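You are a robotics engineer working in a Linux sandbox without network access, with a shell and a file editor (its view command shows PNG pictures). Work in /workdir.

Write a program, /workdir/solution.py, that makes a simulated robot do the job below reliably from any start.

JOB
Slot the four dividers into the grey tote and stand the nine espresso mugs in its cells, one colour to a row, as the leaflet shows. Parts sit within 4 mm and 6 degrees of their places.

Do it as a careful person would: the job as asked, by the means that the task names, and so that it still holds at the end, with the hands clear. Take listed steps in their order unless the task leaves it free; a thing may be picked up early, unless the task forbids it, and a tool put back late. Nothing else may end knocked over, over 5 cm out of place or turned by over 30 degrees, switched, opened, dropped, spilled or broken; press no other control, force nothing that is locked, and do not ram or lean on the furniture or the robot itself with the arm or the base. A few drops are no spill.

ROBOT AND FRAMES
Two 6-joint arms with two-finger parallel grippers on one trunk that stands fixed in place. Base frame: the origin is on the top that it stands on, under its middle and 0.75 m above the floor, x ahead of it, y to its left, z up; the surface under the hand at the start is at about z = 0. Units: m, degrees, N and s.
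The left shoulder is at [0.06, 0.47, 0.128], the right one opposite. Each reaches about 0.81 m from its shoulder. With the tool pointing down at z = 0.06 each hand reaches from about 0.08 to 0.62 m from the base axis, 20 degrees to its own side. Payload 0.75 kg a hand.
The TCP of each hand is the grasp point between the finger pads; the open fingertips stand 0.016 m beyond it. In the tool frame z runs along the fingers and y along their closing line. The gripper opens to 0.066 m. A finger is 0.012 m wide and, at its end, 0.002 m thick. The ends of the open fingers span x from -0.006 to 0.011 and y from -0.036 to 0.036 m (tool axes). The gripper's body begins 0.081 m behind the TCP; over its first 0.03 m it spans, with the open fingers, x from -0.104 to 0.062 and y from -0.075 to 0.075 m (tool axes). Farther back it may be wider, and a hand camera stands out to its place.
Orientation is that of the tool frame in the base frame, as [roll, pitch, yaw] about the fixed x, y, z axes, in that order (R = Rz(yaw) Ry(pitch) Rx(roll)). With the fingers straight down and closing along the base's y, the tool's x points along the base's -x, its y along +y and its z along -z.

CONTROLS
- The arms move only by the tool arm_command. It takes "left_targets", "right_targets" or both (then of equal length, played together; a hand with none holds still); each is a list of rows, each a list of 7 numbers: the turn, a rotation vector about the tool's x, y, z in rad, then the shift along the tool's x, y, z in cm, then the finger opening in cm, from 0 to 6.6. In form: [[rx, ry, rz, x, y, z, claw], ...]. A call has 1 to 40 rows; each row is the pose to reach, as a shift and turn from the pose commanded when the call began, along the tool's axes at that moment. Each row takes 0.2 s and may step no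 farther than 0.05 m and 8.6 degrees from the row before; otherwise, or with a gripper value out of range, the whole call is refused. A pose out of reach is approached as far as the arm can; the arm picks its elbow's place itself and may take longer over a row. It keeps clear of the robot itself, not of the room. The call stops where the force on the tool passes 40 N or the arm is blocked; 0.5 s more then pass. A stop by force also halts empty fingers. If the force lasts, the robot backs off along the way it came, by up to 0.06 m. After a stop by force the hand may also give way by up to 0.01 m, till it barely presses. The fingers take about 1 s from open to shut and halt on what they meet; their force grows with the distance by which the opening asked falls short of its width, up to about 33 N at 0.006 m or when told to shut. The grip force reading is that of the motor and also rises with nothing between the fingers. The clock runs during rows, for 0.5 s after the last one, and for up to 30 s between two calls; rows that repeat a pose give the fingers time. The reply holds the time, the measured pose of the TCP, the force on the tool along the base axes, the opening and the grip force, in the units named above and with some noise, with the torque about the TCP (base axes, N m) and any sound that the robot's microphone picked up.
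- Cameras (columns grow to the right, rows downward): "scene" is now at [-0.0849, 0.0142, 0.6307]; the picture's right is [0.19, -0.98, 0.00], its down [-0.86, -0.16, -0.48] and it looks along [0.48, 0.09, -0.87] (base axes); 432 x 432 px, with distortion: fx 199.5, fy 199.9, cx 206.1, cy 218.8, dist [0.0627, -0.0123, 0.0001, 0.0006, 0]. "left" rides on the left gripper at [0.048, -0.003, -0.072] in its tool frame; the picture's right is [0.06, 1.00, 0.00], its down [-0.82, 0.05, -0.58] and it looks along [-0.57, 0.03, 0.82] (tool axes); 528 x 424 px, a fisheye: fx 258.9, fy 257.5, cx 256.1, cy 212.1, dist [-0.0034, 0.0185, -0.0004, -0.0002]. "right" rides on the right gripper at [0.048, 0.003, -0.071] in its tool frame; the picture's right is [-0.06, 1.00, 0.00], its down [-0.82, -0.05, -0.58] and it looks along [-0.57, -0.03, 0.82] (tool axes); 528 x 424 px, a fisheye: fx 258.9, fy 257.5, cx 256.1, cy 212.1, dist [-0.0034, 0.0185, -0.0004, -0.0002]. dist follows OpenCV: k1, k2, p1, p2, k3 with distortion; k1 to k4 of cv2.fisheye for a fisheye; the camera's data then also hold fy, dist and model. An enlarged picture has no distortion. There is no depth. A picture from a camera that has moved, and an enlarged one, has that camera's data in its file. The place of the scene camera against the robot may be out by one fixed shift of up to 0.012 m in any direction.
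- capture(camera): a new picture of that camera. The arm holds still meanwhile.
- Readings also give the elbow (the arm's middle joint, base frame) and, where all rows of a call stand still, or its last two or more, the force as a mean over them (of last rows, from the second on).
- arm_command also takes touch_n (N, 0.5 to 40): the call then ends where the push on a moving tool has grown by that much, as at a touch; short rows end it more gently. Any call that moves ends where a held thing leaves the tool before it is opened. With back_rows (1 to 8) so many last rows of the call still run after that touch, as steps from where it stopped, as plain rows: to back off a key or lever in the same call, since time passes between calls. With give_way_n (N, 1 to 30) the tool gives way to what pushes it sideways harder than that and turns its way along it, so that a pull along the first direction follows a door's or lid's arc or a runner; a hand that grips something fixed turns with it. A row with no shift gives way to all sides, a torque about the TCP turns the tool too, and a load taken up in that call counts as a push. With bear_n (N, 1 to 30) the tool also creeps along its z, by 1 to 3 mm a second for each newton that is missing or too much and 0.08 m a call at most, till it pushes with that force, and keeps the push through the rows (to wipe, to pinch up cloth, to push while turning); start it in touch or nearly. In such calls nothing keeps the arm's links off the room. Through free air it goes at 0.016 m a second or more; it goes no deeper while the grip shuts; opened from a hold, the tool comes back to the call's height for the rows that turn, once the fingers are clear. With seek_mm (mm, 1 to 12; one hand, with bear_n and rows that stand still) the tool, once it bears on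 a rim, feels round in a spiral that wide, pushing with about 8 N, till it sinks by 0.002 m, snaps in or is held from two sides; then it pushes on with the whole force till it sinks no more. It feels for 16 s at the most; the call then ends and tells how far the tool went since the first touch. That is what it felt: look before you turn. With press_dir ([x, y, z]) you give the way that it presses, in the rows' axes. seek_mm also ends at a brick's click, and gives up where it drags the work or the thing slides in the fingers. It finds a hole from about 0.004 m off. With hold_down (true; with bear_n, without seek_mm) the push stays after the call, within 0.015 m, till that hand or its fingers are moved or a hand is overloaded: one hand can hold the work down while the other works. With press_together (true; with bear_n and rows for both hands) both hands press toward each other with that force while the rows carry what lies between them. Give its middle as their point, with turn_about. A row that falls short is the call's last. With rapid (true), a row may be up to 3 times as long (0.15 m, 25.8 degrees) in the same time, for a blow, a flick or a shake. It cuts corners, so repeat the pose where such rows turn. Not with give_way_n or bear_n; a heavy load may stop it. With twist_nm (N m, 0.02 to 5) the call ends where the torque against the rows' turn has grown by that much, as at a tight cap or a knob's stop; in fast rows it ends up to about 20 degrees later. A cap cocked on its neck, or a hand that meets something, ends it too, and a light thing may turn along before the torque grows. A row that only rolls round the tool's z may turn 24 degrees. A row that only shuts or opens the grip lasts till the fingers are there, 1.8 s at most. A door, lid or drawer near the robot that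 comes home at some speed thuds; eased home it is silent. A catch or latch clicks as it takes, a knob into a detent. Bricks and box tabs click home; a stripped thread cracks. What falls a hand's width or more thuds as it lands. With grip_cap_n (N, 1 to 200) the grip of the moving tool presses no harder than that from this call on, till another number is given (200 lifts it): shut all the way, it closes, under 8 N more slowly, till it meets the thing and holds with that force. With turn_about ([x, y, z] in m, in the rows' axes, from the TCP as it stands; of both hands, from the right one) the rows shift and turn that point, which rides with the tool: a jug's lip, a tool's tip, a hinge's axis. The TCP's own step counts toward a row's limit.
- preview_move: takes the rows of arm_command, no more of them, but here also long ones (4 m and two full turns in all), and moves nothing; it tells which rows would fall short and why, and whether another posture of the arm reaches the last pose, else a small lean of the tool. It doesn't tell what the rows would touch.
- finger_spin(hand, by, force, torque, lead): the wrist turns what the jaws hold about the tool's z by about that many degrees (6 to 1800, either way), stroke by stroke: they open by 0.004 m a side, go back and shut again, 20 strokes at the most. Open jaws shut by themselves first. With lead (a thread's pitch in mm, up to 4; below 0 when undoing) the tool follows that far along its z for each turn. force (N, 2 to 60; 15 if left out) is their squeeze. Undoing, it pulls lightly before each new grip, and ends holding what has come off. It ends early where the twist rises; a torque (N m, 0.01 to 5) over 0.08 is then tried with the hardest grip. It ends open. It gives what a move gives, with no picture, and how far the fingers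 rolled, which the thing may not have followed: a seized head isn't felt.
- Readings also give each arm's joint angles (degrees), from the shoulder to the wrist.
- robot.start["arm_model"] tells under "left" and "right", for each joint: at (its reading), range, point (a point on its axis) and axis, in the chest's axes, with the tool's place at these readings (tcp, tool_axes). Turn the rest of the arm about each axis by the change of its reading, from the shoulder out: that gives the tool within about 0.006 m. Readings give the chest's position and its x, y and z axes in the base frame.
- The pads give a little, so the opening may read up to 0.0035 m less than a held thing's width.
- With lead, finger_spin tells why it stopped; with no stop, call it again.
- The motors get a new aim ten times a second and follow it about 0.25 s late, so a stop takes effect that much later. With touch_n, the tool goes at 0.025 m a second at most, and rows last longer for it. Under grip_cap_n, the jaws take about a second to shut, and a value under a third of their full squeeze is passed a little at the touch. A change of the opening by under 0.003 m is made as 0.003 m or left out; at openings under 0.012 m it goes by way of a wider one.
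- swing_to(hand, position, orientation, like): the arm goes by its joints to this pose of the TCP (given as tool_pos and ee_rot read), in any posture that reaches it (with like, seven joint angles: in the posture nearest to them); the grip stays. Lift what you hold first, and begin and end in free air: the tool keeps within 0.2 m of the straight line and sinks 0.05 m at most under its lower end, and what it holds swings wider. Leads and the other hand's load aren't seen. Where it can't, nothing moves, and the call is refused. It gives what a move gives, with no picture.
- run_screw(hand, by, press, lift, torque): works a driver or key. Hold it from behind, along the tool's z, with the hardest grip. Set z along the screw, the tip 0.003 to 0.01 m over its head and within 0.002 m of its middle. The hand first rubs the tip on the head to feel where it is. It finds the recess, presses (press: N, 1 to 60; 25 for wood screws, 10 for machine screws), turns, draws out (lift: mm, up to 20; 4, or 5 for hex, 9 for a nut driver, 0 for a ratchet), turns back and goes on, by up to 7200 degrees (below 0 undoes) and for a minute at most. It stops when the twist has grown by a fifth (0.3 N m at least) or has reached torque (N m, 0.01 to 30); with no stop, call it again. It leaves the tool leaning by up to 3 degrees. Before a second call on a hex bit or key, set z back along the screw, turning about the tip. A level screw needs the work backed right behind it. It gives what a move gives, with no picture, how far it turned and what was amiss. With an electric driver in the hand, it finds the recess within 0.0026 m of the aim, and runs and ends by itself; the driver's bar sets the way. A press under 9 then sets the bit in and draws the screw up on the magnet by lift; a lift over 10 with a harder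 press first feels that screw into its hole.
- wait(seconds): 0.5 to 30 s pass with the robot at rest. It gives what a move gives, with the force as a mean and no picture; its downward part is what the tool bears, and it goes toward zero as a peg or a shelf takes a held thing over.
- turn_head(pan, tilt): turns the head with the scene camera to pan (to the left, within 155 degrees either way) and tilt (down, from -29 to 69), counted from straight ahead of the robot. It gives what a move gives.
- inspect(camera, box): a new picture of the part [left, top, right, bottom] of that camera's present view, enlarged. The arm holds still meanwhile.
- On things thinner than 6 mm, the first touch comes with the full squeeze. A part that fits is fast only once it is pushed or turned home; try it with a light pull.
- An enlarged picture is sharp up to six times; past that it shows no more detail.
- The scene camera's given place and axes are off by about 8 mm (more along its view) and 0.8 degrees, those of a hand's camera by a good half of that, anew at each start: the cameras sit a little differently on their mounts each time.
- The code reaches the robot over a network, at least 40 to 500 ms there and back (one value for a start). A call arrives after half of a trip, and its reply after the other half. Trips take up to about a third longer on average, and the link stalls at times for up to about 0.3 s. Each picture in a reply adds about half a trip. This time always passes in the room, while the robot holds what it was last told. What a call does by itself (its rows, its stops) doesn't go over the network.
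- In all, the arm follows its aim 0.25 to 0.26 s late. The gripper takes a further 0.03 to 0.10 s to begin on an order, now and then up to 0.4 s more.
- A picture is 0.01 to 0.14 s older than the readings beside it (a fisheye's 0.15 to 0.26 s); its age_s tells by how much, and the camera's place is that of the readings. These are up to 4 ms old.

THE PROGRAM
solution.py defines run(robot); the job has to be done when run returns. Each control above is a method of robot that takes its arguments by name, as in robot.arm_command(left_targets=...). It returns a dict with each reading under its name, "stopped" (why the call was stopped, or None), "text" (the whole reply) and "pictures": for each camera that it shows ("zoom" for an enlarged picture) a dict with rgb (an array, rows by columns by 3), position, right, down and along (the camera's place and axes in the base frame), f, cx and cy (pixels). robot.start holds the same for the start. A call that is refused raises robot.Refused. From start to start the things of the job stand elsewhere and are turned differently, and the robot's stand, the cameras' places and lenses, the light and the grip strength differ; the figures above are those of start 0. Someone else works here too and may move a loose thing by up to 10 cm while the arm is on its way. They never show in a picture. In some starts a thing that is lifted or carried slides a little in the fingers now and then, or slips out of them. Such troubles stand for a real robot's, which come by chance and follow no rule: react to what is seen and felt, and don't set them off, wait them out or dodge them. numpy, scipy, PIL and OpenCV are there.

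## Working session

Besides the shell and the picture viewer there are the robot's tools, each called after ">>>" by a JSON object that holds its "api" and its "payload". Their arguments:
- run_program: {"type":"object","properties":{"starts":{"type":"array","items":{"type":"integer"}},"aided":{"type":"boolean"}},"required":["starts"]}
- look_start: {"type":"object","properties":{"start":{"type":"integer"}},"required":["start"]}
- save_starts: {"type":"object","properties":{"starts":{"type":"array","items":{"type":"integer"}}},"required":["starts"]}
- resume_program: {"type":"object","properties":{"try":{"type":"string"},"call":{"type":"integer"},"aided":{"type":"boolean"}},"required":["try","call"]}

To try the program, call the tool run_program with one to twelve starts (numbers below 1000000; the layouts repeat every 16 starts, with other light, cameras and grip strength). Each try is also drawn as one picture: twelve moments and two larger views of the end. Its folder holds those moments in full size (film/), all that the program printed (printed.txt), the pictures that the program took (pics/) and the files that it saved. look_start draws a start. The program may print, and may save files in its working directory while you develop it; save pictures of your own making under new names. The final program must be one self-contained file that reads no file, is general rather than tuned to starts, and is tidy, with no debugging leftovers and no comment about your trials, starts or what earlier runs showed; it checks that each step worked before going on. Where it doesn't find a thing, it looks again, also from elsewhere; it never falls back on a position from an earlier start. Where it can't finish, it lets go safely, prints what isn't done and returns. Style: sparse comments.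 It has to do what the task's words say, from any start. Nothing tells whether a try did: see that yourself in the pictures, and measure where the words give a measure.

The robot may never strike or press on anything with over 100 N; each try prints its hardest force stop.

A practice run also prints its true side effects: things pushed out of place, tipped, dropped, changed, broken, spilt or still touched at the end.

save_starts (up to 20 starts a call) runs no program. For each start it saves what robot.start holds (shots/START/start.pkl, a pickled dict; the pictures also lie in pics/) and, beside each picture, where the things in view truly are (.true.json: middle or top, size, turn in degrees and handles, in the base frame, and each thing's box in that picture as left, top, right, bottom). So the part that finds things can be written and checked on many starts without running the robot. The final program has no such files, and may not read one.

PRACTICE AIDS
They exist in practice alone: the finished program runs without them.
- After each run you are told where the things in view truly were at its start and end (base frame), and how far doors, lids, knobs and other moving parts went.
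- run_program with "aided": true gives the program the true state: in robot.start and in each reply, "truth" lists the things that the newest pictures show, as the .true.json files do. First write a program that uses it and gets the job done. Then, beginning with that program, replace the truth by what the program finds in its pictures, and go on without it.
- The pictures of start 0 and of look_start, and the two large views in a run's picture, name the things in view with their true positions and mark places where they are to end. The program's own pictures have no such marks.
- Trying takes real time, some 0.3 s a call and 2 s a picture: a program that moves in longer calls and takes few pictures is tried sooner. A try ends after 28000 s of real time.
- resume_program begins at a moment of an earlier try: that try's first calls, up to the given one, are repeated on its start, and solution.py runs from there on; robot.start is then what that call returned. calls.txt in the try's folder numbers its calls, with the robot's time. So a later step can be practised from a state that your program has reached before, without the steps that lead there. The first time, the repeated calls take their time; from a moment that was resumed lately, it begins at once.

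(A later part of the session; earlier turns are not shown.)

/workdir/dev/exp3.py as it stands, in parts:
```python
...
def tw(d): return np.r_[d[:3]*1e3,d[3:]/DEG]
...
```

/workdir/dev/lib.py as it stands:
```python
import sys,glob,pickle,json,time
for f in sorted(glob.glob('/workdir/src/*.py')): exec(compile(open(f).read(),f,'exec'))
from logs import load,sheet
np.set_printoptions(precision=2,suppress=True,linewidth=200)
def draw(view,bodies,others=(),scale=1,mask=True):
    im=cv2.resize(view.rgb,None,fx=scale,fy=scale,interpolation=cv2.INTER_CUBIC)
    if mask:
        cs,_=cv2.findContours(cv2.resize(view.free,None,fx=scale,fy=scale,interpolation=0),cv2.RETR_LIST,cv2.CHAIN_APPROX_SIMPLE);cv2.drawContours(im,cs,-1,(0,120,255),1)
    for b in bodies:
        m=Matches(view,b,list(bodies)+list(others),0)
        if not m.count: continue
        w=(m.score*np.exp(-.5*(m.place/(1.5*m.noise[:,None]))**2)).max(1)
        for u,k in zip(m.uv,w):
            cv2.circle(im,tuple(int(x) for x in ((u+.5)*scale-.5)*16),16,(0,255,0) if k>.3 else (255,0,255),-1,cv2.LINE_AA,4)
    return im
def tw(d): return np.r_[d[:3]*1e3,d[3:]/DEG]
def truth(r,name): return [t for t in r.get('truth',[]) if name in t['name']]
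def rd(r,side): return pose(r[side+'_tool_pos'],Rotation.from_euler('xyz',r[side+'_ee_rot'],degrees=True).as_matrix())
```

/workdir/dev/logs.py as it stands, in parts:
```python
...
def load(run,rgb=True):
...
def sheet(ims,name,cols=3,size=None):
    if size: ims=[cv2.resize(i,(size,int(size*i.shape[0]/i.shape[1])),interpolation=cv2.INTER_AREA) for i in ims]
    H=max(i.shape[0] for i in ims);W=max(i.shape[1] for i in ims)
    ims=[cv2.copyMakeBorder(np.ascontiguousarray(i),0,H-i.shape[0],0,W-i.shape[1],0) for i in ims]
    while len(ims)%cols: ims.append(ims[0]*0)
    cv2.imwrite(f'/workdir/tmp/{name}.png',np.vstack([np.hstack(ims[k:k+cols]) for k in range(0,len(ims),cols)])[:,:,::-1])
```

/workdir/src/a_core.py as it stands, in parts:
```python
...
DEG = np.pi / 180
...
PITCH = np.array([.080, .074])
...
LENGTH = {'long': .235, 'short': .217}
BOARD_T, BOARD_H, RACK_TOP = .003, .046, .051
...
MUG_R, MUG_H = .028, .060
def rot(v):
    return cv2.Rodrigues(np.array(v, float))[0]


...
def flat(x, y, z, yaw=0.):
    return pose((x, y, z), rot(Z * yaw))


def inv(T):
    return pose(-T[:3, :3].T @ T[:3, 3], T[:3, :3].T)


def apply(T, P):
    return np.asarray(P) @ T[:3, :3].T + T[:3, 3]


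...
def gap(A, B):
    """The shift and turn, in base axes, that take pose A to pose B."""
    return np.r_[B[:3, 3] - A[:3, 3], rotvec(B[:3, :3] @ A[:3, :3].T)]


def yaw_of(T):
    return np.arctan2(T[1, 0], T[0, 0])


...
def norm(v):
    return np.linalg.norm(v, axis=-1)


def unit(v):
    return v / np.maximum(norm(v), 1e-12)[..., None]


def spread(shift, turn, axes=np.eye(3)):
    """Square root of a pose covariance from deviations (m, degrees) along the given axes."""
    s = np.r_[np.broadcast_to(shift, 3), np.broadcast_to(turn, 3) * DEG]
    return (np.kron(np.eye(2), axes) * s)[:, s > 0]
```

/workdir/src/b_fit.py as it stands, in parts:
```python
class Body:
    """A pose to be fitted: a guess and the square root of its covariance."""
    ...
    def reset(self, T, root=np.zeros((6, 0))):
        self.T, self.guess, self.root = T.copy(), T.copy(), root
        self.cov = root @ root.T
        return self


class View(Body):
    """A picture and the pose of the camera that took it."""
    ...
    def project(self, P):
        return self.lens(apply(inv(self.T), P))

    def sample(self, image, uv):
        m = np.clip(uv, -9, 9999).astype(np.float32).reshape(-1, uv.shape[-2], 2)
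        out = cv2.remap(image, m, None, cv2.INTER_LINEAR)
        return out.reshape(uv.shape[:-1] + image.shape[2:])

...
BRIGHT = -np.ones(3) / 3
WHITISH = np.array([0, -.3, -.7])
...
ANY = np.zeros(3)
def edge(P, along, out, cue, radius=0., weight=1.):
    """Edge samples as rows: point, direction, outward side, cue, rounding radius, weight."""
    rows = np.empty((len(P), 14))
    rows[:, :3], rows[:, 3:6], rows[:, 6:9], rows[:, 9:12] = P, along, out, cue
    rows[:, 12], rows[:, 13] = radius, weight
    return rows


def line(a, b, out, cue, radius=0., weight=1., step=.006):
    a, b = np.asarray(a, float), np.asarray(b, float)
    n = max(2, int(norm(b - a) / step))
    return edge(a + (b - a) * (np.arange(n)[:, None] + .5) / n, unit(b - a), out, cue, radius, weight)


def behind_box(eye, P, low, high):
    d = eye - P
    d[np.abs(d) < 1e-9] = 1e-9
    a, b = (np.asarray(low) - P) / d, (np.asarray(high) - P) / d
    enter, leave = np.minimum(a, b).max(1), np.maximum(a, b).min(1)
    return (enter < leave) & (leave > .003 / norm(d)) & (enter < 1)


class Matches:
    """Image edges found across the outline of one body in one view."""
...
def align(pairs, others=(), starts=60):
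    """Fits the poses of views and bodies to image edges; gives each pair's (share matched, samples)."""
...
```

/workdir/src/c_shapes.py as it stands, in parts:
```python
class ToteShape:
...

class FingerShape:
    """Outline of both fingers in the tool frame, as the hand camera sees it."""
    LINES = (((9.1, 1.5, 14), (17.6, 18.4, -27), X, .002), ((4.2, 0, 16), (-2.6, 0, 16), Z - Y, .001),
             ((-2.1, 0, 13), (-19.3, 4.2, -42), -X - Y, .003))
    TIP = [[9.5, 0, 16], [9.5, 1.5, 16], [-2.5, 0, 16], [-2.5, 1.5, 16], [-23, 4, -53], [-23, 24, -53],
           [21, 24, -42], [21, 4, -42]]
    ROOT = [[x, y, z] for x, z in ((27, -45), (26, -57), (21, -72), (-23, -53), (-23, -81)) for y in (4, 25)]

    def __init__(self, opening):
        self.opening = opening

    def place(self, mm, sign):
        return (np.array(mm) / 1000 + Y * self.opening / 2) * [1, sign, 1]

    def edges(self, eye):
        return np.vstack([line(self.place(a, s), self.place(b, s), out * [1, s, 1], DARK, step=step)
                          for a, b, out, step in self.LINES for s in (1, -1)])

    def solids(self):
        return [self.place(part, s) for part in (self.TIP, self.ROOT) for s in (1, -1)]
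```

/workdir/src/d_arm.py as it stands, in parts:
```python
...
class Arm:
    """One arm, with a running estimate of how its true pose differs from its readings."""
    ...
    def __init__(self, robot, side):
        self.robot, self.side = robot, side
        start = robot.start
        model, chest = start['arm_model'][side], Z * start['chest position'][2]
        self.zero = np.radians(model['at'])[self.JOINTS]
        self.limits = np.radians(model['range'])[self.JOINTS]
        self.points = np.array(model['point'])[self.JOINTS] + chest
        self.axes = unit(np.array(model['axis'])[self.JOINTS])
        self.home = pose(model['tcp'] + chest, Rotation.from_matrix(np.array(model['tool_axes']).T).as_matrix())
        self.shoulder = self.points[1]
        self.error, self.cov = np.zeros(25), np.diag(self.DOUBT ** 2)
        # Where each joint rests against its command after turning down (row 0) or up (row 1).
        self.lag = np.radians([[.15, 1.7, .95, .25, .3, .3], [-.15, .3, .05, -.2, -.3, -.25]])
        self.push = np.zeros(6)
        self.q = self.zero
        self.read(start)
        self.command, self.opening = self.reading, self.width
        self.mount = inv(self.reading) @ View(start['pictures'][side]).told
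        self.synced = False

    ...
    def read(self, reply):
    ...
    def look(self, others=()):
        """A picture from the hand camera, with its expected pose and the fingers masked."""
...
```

View /workdir/tmp/a.png

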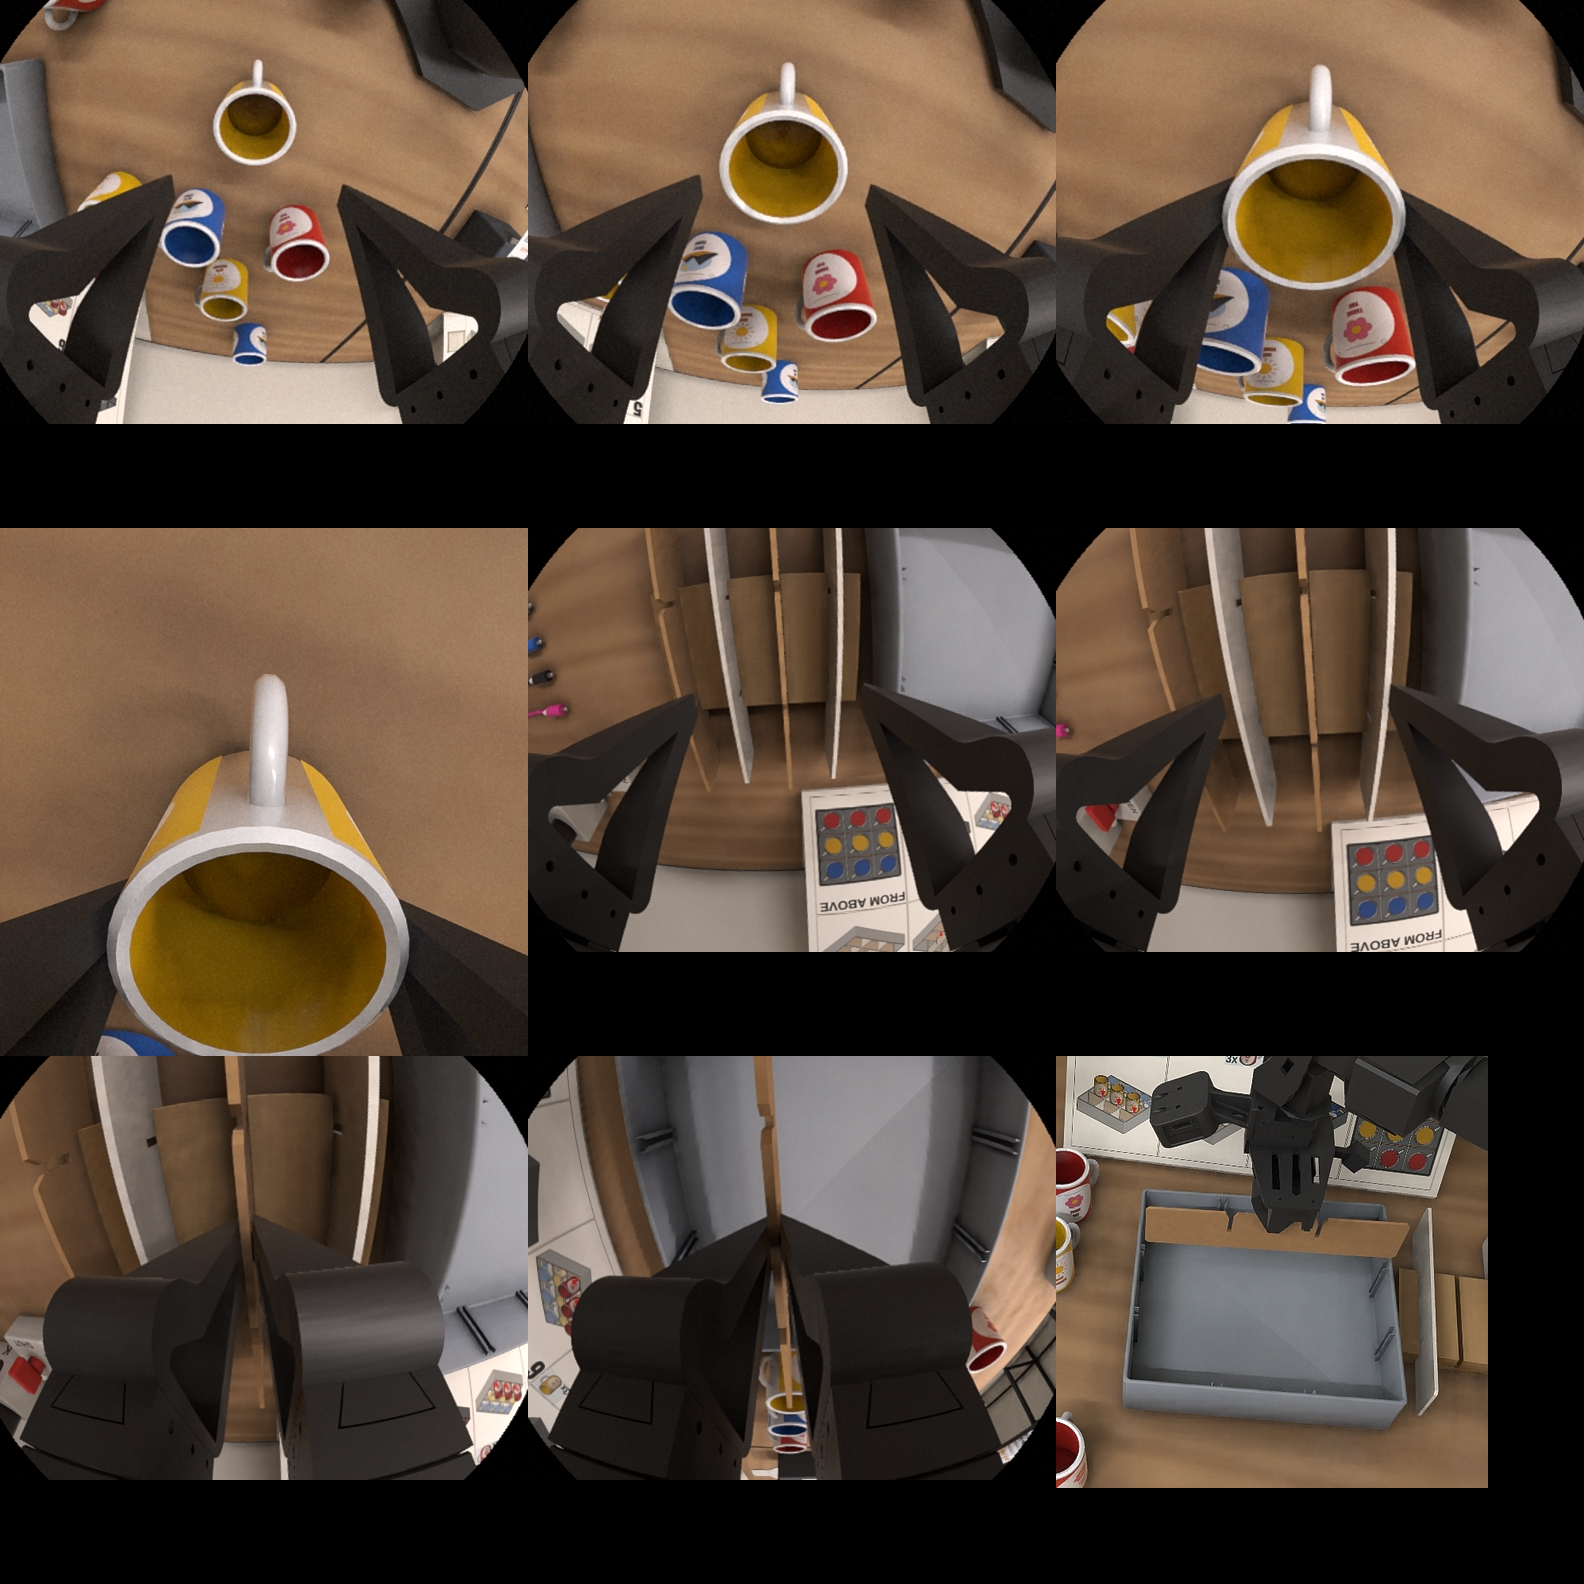

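```bash
cd /workdir
cd src; python3 - <<'E'
s=open('c_shapes.py').read()
i=s.index('class FingerShape')
s=s[:i]+'''class BoardShape:
    CHAMFER, NOTCH = .004, .002

    def __init__(self, kind):
        self.kind, self.half = kind, LENGTH[kind] / 2
        self.notch = PITCH[0 if kind == 'long' else 1] / 2
        self.cue = np.array([-1, 0, .3]) if kind == 'long' else BRIGHT

    def edges(self, eye):
        near = Y * np.copysign(BOARD_T / 2, eye[1])
        end, mouth, low = self.half - self.CHAMFER, self.NOTCH + self.CHAMFER, -Z * BOARD_H
        whole = [(-end, end)]
        parts = [(-end, -self.notch - mouth), (mouth - self.notch, self.notch - mouth), (self.notch + mouth, end)]
        top, bottom = (parts, whole) if self.kind == 'long' else (whole, parts)
        facing = abs(eye[1]) / norm(eye)
        rows = []
        for a, b in top:
            rows.append(line(X * a - near, X * b - near, -near, self.cue))
            rows.append(line(X * a + near, X * b + near, near, self.cue, weight=.6))
        for s in (1, -1):
            if eye[2] > .02 and facing < .25:
                rows.append(line(s * X * (self.half - .0015) - near / 2, s * X * (self.half - .0015) + near / 2,
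                                 s * X, self.cue, weight=2))
        if facing > .15:
            rows += [line(X * a + near + low, X * b + near + low, -Z, ANY, weight=.6) for a, b in bottom]
            for s in (1, -1):
                p = s * X * self.half + (-near if s * eye[0] > self.half else near)
                rows.append(line(p - Z * self.CHAMFER, p + low + Z * self.CHAMFER, s * X, ANY, step=.003))
                z = (-.005, -.021) if self.kind == 'long' else (-.025, -.041)
                for t in (1, -1):
                    p = X * (s * self.notch + t * self.NOTCH)
                    p = p + (-near if t * (p[0] - eye[0]) > 0 else near)
                    rows.append(line(p + Z * z[0], p + Z * z[1], -t * X, ANY, step=.004, weight=.6))
        return np.vstack(rows)

    def hides(self, eye, P):
        return behind_box(eye, P, (-self.half, -BOARD_T / 2, -BOARD_H), (self.half, BOARD_T / 2, 0))


def ring(n):
    a = (np.arange(n) + .5) * 2 * np.pi / n
    return np.c_[np.cos(a), np.sin(a), 0 * a]


class MugShape:
    INNER, OUTER, LIP, FOOT = .0240, .0280, .0010, .0265
    HANDLE_AT, HANDLE_SIZE, HANDLE_R = np.array([.028, 0, -.030]), np.array([.014, 0, .016]), .003

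    def __init__(self, colour, handle=True):
        self.colour, self.handle = colour, handle

    def handle_line(self, n):
        a = np.linspace(-.9, 1.25, n)[:, None]
        return (self.HANDLE_AT + (X * np.cos(a) + Z * np.sin(a)) * self.HANDLE_SIZE,
                unit((Z * np.cos(a) - X * np.sin(a)) * self.HANDLE_SIZE))

    def edges(self, eye):
        out = ring(40)
        along = np.cross(Z, out)
        rows = [edge(out * self.INNER - Z * self.LIP, along, -out, BRIGHT),
                edge(out * self.OUTER - Z * self.LIP, along, out, BRIGHT, weight=.7)]
        foot = (out @ eye > MUG_R + .004) & (out[:, 0] < .9)
        rows.append(edge(out[foot] * self.FOOT - Z * MUG_H, along[foot], out[foot], ANY, weight=.4))
        if self.handle:
            P, along = self.handle_line(12)
            seen = ~self.hides(eye, P, .002)
            side = np.cross(along, eye - P)[seen]
            rows += [edge(P[seen], along[seen], s * side, WHITISH, self.HANDLE_R) for s in (1, -1)]
        return np.vstack(rows)

    def hides(self, eye, P, margin=.0005):
        d = eye - P
        dz = np.where(np.abs(d[:, 2]) < 1e-9, 1e-9, d[:, 2])
        t = np.sort(np.clip((np.array([[-MUG_H], [0]]) - P[:, 2]) / dz, 0, 1), 0)
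        closest = np.clip(-(P * d)[:, :2].sum(1) / np.maximum((d[:, :2] ** 2).sum(1), 1e-12), *t)
        return (t[1] > t[0]) & (norm((P + d * closest[:, None])[:, :2]) < MUG_R + margin)


'''+s[i:]
open('c_shapes.py','w').write(s)
E
cd ../dev; cat > t4.py <<'E'
from lib import *
L=load('007_start0')
st=[kw for n,kw,r in L if n=='note' and kw['name']=='state'][0]
class R: start=L[0][2]
arms={s:Arm(R,s) for s in ('left','right')}
for s,k in (('left','L'),('right','A')): arms[s].error,arms[s].cov,arms[s].mount=st[k]
views=[]
for n,kw,r in L[1:]:
    for s in arms:
        if s+'_tool_pos' in r and n!='start': e=arms[s].error.copy();arms[s].read(r)
    if n=='capture' and kw['camera']!='scene':
        a=arms[kw['camera']];a.robot=type('X',(),{'capture':staticmethod(lambda camera:r)});v=a.look();v.truth=r['truth'];v.side=a.side;v.tool=a.tool;views.append(v)
    if n=='inspect' and kw['camera']=='scene':
        v=View(r['pictures']['zoom']);v.truth=r['truth'];v.side='scene';views.append(v)
def mugs(v,sh=.002):
    out=[]
    for t in v.truth:
        if 'mug' in t['name']:
            h=t['yaw']*DEG;c=np.array(t['centre'])-.0085*np.array([np.cos(h),np.sin(h),0]);out.append(Body(flat(c[0],c[1],c[2]+.03,h),spread([sh,sh,0],[0,0,1.]),MugShape('x')))
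    return out
if __name__=='__main__':
  print([(i,v.side) for i,v in enumerate(views)])
  use=[views[i] for i in (0,2,5,6,7)]
  for v in use[:2]: v.reset(v.told,spread(.008,.8))
  for v in use[2:]: v.reset(v.T,spread(.002,.5))
  for v in use: v.m=mugs(v);align([(v,m) for m in v.m]);print(tw(gap(v.guess,v.T)))
  S=MugShape
  def get(): return np.r_[S.INNER,S.OUTER,S.LIP,S.FOOT,S.HANDLE_AT[[0,2]],S.HANDLE_SIZE[[0,2]],S.HANDLE_R]
  def put(p): S.INNER,S.OUTER,S.LIP,S.FOOT=p[:4];S.HANDLE_AT=np.array([p[4],0,p[5]]);S.HANDLE_SIZE=np.array([p[6],0,p[7]]);S.HANDLE_R=p[8]
  def score():
    t=[]
    for v in use:
        for b in v.m:
            m=Matches(v,b,v.m,0)
            if m.count: t+=list((m.score*np.exp(-.5*(m.place/(1.5*m.noise[:,None]))**2)).max(1))
    return np.mean(t)
  p=get();best=score()
  for step in (.001,.001,.0005,.0005,.00025,.00012):
    for j in (0,1,3,4,5,6,7,8):
        for sg in (1,-1):
            while True:
                q=p.copy();q[j]+=sg*step;put(q);s=score()
                if s>best+1e-4: p,best=q,s
                else: break
    put(p)
    for v in use: align([(v,m) for m in v.m],starts=12)
    best=score();print(p*1e3,best)
  sheet([draw(use[0],use[0].m,scale=2,mask=False)[100:700,100:800],draw(use[2],use[2].m,scale=2,mask=False)[100:700,200:900],draw(use[4],use[4].m,scale=2,mask=False)[100:700,200:900]],'a',3,640)
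E
python3 t4.py
```

```text
[(0, 'scene'), (1, 'scene'), (2, 'scene'), (3, 'left'), (4, 'left'), (5, 'left'), (6, 'left'), (7, 'left'), (8, 'left'), (9, 'left'), (10, 'left'), (11, 'right'), (12, 'right'), (13, 'right'), (14, 'right'), (15, 'right'), (16, 'right'), (17, 'right'), (18, 'right'), (19, 'right'), (20, 'left'), (21, 'scene')]
[ 15.08 -15.26 -22.83   1.68   0.33  -0.16]
[ 12.52 -11.32 -21.05   1.23   0.17  -0.17]
[ 3.49 -0.6  -4.55  1.15  0.74 -0.2 ]
[-2.62 -0.71  1.68 -0.03 -0.32  0.25]
[-2.79  0.68  0.63 -0.17 -0.18 -0.15]
[ 23.   29.    1.   27.5  29.  -30.   13.   17.    3. ] 0.7347396849843879
[ 23.   28.    1.   27.5  30.  -30.   12.   18.    3. ] 0.7878169612195861
[ 23.   28.    1.   27.   30.5 -30.   11.5  17.5   3. ] 0.7923750690155205
[ 23.   28.    1.   27.   30.5 -29.5  11.5  17.5   3. ] 0.7939269248644562
[ 23.    28.     1.    27.    30.75 -29.5   11.5   17.     3.  ] 0.7945304452074292
[ 23.    28.12   1.    26.88  30.87 -29.38  11.5   17.     3.  ] 0.7984572487244715
```

View /workdir/tmp/a.png

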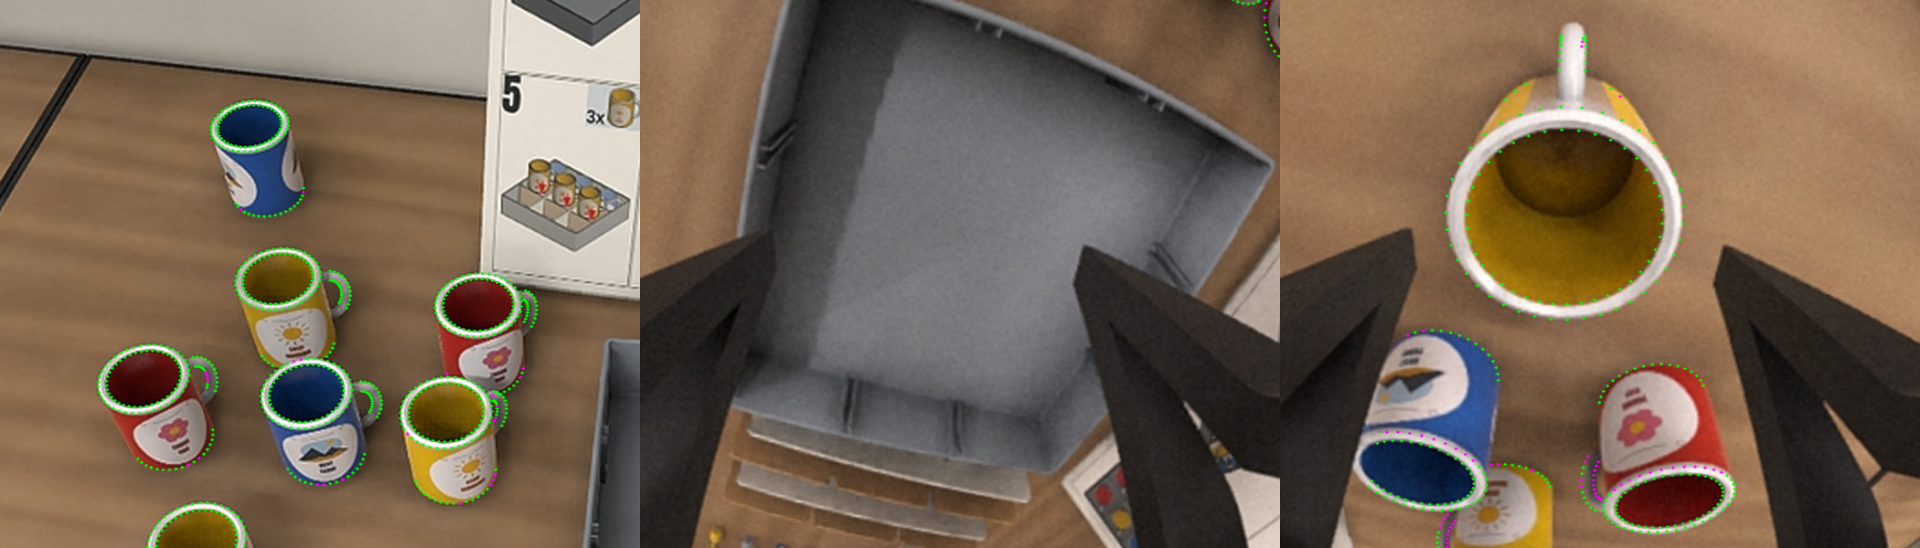

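```bash
cd /workdir
cd src; python3 - <<'E'
s=open('c_shapes.py').read()
s=s.replace("INNER, OUTER, LIP, FOOT = .0240, .0280, .0010, .0265","INNER, OUTER, LIP, FOOT = .023, .028, .001, .027")
s=s.replace("np.array([.028, 0, -.030]), np.array([.014, 0, .016]), .003","np.array([.0308, 0, -.0295]), np.array([.0115, 0, .017]), .003")
s=s.replace('''class FingerShape''','''class LeafletShape:
    """The leaning sheet; origin at the middle of its foot, x away from the reader."""
    HALF, TOP = .21, np.array([.1235, 0, .265])

    def edges(self, eye):
        a, b = Y * self.HALF, -Y * self.HALF
        return np.vstack([line(a, b, -self.TOP, WHITISH, step=.015),
                          line(a + self.TOP, b + self.TOP, self.TOP, BRIGHT, step=.015, weight=.5)]
                         + [line(p, p + self.TOP, p, BRIGHT, step=.008) for p in (a, b)])

    def hides(self, eye, P):
        return np.zeros(len(P), bool)


class FingerShape''')
open('c_shapes.py','w').write(s)
E
cat > c_spot.py <<'E'
def plan_of(view, z, centre, half, step):
    """The log picture resampled on a level square, with its points and which of them are in view."""
    ticks = np.arange(-half, half + step / 2, step)
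    P = np.stack(np.broadcast_arrays(centre[0] + ticks[:, None], centre[1] + ticks, z), -1)
    uv = view.project(P)
    seen = (view.sample(view.free, uv) > 0) & ((P - view.T[:3, 3]) @ view.T[:3, 2] > .01)
    return view.sample(view.log, uv), P, seen


def peaks(score, floor, radius, limit):
    top = cv2.dilate(score.astype(np.float32), np.ones((2 * radius + 1,) * 2, np.uint8))
    found = np.argwhere((score.astype(np.float32) >= top) & (score > floor))
    return sorted(map(tuple, found), key=lambda k: -score[k])[:limit]


def spot_outline(view, shape, centre, half, yaws, limit=6):
    """Rough poses of a large shape on the table, best first, from its blurred outline."""
    step = .008
    scale = view.focal[0] / norm(np.r_[centre[:2], 0] - view.T[:3, 3])
    blur = max(1., .6 * step * scale)
    soft = cv2.GaussianBlur(view.log, (0, 0), blur)
    slopes = [np.gradient(soft, axis=a) * 2.5 * blur * view.free[..., None] for a in (1, 0)]
    ticks = np.arange(-half, half + step / 2, step)
    shifts = np.stack(np.broadcast_arrays(ticks[:, None], ticks, 0.), -1)
    scores = []
    for yaw in yaws:
        T = flat(*centre[:2], 0, yaw)
        E = shape.edges(apply(inv(T), view.T[:3, 3]))
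        E = E[::max(1, len(E) // 45)]
        P = apply(T, E[:, :3])
        uv = view.project(P)
        normal = unit(view.project(P + E[:, 3:6] @ T[:3, :3].T * 1e-4) - uv)[:, ::-1] * [1, -1]
        normal *= np.sign((normal * (view.project(P + E[:, 6:9] @ T[:3, :3].T * 1e-4) - uv)).sum(1))[:, None]
        uv = view.project(shifts[:, :, None] + P)
        slope = sum((view.sample(s, uv) * (E[:, 9:12] * n[:, None])).sum(-1) for s, n in zip(slopes, normal.T))
        slope = np.maximum(slope, 0)
        scores.append((slope / (slope + .15)) @ E[:, 13] / E[:, 13].sum())
    scores = np.array(scores)
    found = [(scores[(k, *at)], flat(*(centre[:2] + shifts[at][:2]), 0, yaws[k]))
             for k in range(len(yaws)) for at in peaks(scores[k], .2, 3, 2)]
    return [T for _, T in sorted(found, key=lambda f: -f[0])[:limit]]


def mug_colour(log):
    """Which mug colour most of these log pixels have, if any."""
    rg, gb = log[..., 0] - log[..., 1], log[..., 1] - log[..., 2]
    votes = {'blue': rg + gb < -.35, 'red': (rg > .5) & (gb < .5 * rg), 'yellow': (gb > .6) & (gb > 1.6 * rg)}
    best = max(votes, key=lambda c: votes[c].mean())
    return best if votes[best].mean() > .45 else None


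def spot_mugs(view, centre, half, z=MUG_H):
    """Rough rim centres and colours of upright mugs: white rings round a coloured inside."""
    step = .002
    log, P, seen = plan_of(view, z, centre, half, step)
    white = log.min(2)
    wide = cv2.dilate(white, np.ones((2, 2), np.uint8))
    total, count = np.zeros(white.shape), np.zeros(white.shape)
    for d in ring(20)[:, :2] / step:
        rim, inside = (tuple(-np.round(d * r).astype(int)) for r in (.0255, .017))
        ok = np.roll(seen, rim, (0, 1)) & np.roll(seen, inside, (0, 1))
        total += ok * np.clip((np.roll(wide, rim, (0, 1)) - np.roll(white, inside, (0, 1))) / .9, -1, 1)
        count += ok
    found = []
    for at in peaks(total / np.maximum(count, 15), .6, 12, 30):
        uv = view.project(P[at] + np.vstack([ring(16) * r for r in (.008, .013, .018)]))
        colour = mug_colour(view.sample(view.log, uv))
        if colour:
            found.append((P[at], colour))
    return found


def handle_votes(view, mug, others):
    """Evidence for each of 90 turns of the handle about the mug's axis: a pale line, darker on both sides."""
    shape, eye = mug.shape, view.T[:3, 3]
    P, along = shape.handle_line(10)
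    turns = np.array([mug.T[:3, :3] @ rot(Z * a) for a in np.arange(90) * 4 * DEG])
    P = (np.einsum('aij,nj->ani', turns, P) + mug.T[:3, 3]).reshape(-1, 3)
    side = unit(np.cross(np.einsum('aij,nj->ani', turns, along).reshape(-1, 3), eye - P)) * .0058
    uv = [view.project(P + k * side) for k in (0, 1, -1)]
    mid, a, b = (view.sample(view.log, u) for u in uv)
    seen = np.all([view.sample(view.free, u) > 0 for u in uv], 0)
    for other in dict.fromkeys([mug, *others]):
        back = inv(other.T)
        seen &= ~other.shape.hides(apply(back, eye), apply(back, P))
    pale = np.clip(1.5 - np.ptp(mid, axis=1) / .4, 0, 1)
    ridge = [np.clip((mid - flank).mean(1) / .25, 0, 1) for flank in (a, b)]
    return (seen * (pale * (.15 + .85 * ridge[0] * ridge[1]) - .25)).reshape(90, -1).sum(1)


def board_kind(view, T):
    """'long' for a brown top edge, 'short' for a white one, told against the ground round it."""
    along = np.linspace(-.09, .09, 25)[:, None] * X
    top = np.median(view.sample(view.log, view.project(apply(T, along))), 0)
    return 'long' if top[0] - top[2] > .38 else 'short'


def spot_boards(view, centre, half, z=RACK_TOP):
    """Rough poses of dividers standing on edge: pale lines of their length."""
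    step = .001
    log, P, seen = plan_of(view, z, centre, half, step)
    red, n = np.ascontiguousarray(log[..., 0]), len(log)
    found = []
    for angle in np.arange(-90, 90, 1.5):
        M = cv2.getRotationMatrix2D((n / 2 - .5, n / 2 - .5), -angle, 1)
        turned = cv2.blur(cv2.warpAffine(red, M, (n, n)), (1, 5))
        ok = cv2.warpAffine(seen.astype(np.float32), M, (n, n)) > .99
        ok &= np.roll(ok, 4, 1) & np.roll(ok, -4, 1)
        ridge = np.clip((turned - np.maximum(np.roll(turned, 4, 1), np.roll(turned, -4, 1))) / .1, 0, 1) * ok
        ridge = cv2.dilate(ridge, np.ones((1, 3), np.uint8))
        score = 1.6 * cv2.blur(ridge, (1, 222), borderType=0) - .6 * cv2.blur(ridge, (1, 270), borderType=0) * 1.2
        for row, col in peaks(cv2.GaussianBlur(score, (0, 0), 1), .35, 12, 6):
            v, u = cv2.invertAffineTransform(M) @ [col, row, 1]
            found.append((score[row, col], flat(*(P[0, 0, :2] + np.array([u, v]) * step), z, angle * DEG)))
    kept = []
    for _, T in sorted(found, key=lambda f: -f[0]):
        if all(abs(apply(inv(K), T[:3, 3])[1]) > .012 or norm(K[:3, 3] - T[:3, 3]) > .2 for K in kept):
            kept.append(T)
    return kept[:10]


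E
cd ../dev; cat > t5.py <<'E'
from lib import *
ims=[]
for i in range(16):
    s=pickle.load(open(f'../shots/{i}/start.pkl','rb'));tr={'truth':json.load(open(f'../shots/{i}/pics/000_scene.true.json'))['things']}
    v=View(s['pictures']['scene']);t0=time.time()
    C=spot_outline(v,ToteShape(),np.array([.35,-.03]),.24,np.arange(-135,45,5)*DEG);best=None
    for T in C:
        b=Body(T,spread([.008,.008,0],[0,0,3]),ToteShape());v.reset(v.told,spread([.001,.001,.014],.8,v.told[:3,:3]));r=align([(v,b)],starts=20)[v,b]
        if best is None or r[0]>best[0]: best=(r[0],b,v.T.copy())
    v.reset(best[2]);t=truth(tr,'grey tote')[0];b=best[1];t1=time.time()
    G=flat(*t['centre'][:2],0,t['yaw']*DEG)@inv(b.T)
    C=spot_outline(v,LeafletShape(),np.array([.52,-.03]),.2,np.arange(-20,21,4)*DEG);lf=[]
    for T in C:
        l=Body(T,spread([.01,.01,0],[0,0,3]),LeafletShape());lf.append((align([(v,l)],[b],starts=20)[v,l][0],l))
    sh,l=max(lf,key=lambda x:x[0]);tl=truth(tr,'leaflet')
    M=spot_mugs(v,np.array([.3,.15]),.45);E=[]
    tm=truth(tr,'mug')
    for p,c in M:
        e=[(norm(apply(G,p)[:2]-np.array(t['centre'][:2])+.0085*np.array([np.cos(t['yaw']*DEG),np.sin(t['yaw']*DEG)])),t['name']) for t in tm];e=min(e);E.append('%.0f'%(e[0]*1e3)+('' if c in e[1] else '!'))
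    print(i,'tote %.2f'%best[0],tw(gap(b.T,G@b.T))[[0,1,5]],'leaf %.2f'%sh,(G@l.T)[:2,3]*1e3,'%.0f'%(yaw_of(G@l.T)/DEG),tl and tl[0]['centre'][:2],'mugs',len(tm),' '.join(E),'%.1fs'%(t1-t0))
    if i in(0,6): ims.append(draw(v,[b,l],scale=2,mask=False)[80:520,260:760])
sheet(ims,'a',2)
L=load('007_start0');L5=load('005_start5')
for L,k in ((L,1),(L5,1)):
  r=[r for n,kw,r in L if n=='inspect'][k];v=View(r['pictures']['zoom']);t0=time.time()
  for T in spot_boards(v,np.array([.37,-.26]),.19):
    kind=board_kind(v,T);b=Body(T,spread([.008,.002,0],[0,0,1]),BoardShape(kind));print(kind,T[:2,3]*1e3,'%.1f'%(yaw_of(T)/DEG),align([(v,b)])[v,b],b.T[:2,3]*1e3)
  print(time.time()-t0)
E
python3 t5.py
```

```text
0 tote 0.91 [-7.98 -2.87  0.88] leaf 0.66 [540.27 -20.37] 1 [] mugs 9 9 8 8 6 5 7 5 4 5 5 4 4 4 3 2 4 2 0 7 7 5 5 6 6 7 5 5 6 5 5 1.0s
1 tote 0.73 [-21.4  -26.27  -1.23] leaf 0.34 [554.37  40.2 ] -1 [0.629, -0.01] mugs 9 7 7 5 4 8 6 4 2 2 5 3 1 4 7 6 5 6 4 3 3 5 3 1 6 6 4 4 5 3 2 0.9s
2 tote 0.75 [-42.61 -20.52  -0.58] leaf 0.55 [544.07 -69.1 ] -1 [0.634, -0.07] mugs 9 6 5 4 5 4 2 3 3 1 1 6 4 4 5 2 3 4 1 1 6 4 3 5 3 1 3 3 2 1 3 0.9s
3 tote 0.79 [-30.08  -3.52  -0.46] leaf 0.53 [543.69 -18.57] -1 [0.634, -0.02] mugs 9 5 4 5 3 2 3 2 0 3 3 2 1 2 2 1 1 2 2 1 1 2 2 2 1 3 4 1.0s
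4 tote 0.75 [-15.81   2.39   1.02] leaf 0.45 [491.66 -67.98] -1 [0.584, -0.07] mugs 9 6 5 4 3 3 3 1 6 5 5 5 3 3 2 6 6 4 4 5 2 2 6 4 4 4 2 2 4 2 2 0.9s
5 tote 0.70 [-32.44   5.08   1.3 ] leaf 0.51 [544.5  -17.03] -1 [0.634, -0.02] mugs 9 6 6 5 5 4 2 8 7 6 5 4 4 7 5 5 6 6 5 4 2 4 3 1 1 2 1 6 9 1.0s
6 tote 0.71 [-23.97  -7.12  -1.19] leaf 0.66 [494.04  30.6 ] -0 [] mugs 9 4 5 3 2 3 0 2 5 4 6 4 3 6 4 5 5 5 6 3 2 1 3 2 4 1.1s
7 tote 0.68 [-18.12   5.69  -0.89] leaf 0.49 [535.46 -14.95] 1 [0.628, -0.012] mugs 9 4 5 2 4 5 1 3 5 2 4 6 5 4 5 3 2 5 3 6 5 6 4 3 4 4 3 1 2 7 8 1.0s
8 tote 0.69 [-29.08   5.62   0.66] leaf 0.45 [538.03  -2.71] -1 [0.628, -0.005] mugs 9 5 5 3 3 4 2 1 3 5 5 6 3 4 5 1 3 5 4 4 4 2 3 3 1 6 4 4 3 3 1 1.0s
9 tote 0.70 [-15.73   8.14   0.84] leaf 0.55 [ 483.95 -124.45] -1 [0.577, -0.125] mugs 9 4 3 4 2 5 6 3 4 2 3 3 1 1 1 3 2 1 1 2 1.0s
10 tote 0.75 [-17.22   0.08   1.74] leaf 0.51 [493.37 -68.5 ] -1 [0.584, -0.07] mugs 9 8 7 7 6 5 5 6 4 3 3 5 3 2 7 7 6 5 5 6 4 3 3 5 3 2 1 4 5 6 6 1.0s
11 tote 0.87 [-3.17  1.44  0.8 ] leaf 0.51 [537.43  -0.75] -1 [0.632, -0.003] mugs 9 4 4 2 6 6 5 5 4 4 4 3 2 3 2 1.0s
12 tote 0.80 [-26.41   9.18   0.72] leaf 0.56 [532.45 -30.69] 0 [0.625, -0.029] mugs 9 6 6 5 4 4 2 2 1 1 6 6 4 4 5 4 2 2 4 3 1 4 3 2 7 1 1.0s
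13 tote 0.78 [-13.48  -6.02  -0.  ] leaf 0.47 [540.   -16.19] -0 [0.63, -0.015] mugs 9 5 4 3 3 4 3 2 1 3 2 2 3 4 3 4 3 1 2 4 2 1 2 3 3 5 4 5 4 3 2 0.9s
14 tote 0.67 [-16.28  -0.68   0.87] leaf 0.45 [542.13 -15.8 ] -1 [0.634, -0.02] mugs 9 6 5 4 3 4 2 1 4 2 5 3 3 4 2 1 3 4 3 4 3 1 2 1 2 2 1 2 3 8 0.9s
15 tote 0.77 [-33.05   6.59   2.49] leaf 0.45 [487.17 -75.38] 1 [0.579, -0.077] mugs 9 13 13 11 10 12 10 8 9 7 9 8 7 8 6 5 7 5 4 9 8 8 7 6 6 6 4 7 5 4 3 1.0s
short [ 380.73 -287.73] 1.5 (np.float64(0.66757470394199), 138) [ 380.04 -288.13]
short [ 378.77 -212.75] 1.5 (np.float64(0.7631485069035611), 138) [ 379.81 -213.03]
short [ 361.34 -175.42] 4.5 (np.float64(0.5141398025304844), 138) [ 358.99 -175.93]
long [ 388.76 -250.51] 1.5 (np.float64(0.5594982939328215), 143) [ 380.25 -250.53]
long [ 385.72 -325.61] 1.5 (np.float64(0.47333178793628694), 143) [ 379.88 -325.73]
short [ 507. -106.] -90.0 (np.float64(0.29589987316703814), 138) [ 507.55 -109.04]
short [ 245.23 -140.42] -85.5 (np.float64(0.3755313924459497), 138) [ 245.47 -139.4 ]
long [ 346.9  -227.72] -13.5 (np.float64(0.18637153549147223), 147) [ 346.21 -228.8 ]
0.6192667484283447
short [ 372.4  -283.07] -1.5 (np.float64(0.8248359172911941), 138) [ 375.4  -284.13]
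short [ 371.28 -211.02] -1.5 (np.float64(0.8085187461521777), 138) [ 375.31 -211.81]
long [ 365.43 -319.9 ] -1.5 (np.float64(0.6273893982322063), 143) [ 375.77 -320.35]
long [ 370. -247.] 0.0 (np.float64(0.6513050544575242), 143) [ 375.42 -247.87]
short [ 397.97 -155.91] 12.0 (np.float64(0.4897650335267098), 138) [ 397.23 -157.26]
short [ 291.33 -192.2 ] -79.5 (np.float64(0.2575668375711932), 128) [ 292.23 -190.88]
long [ 365.39 -300.94] -12.0 (np.float64(0.20124327362655361), 143) [ 375.51 -302.54]
0.5863265991210938
```

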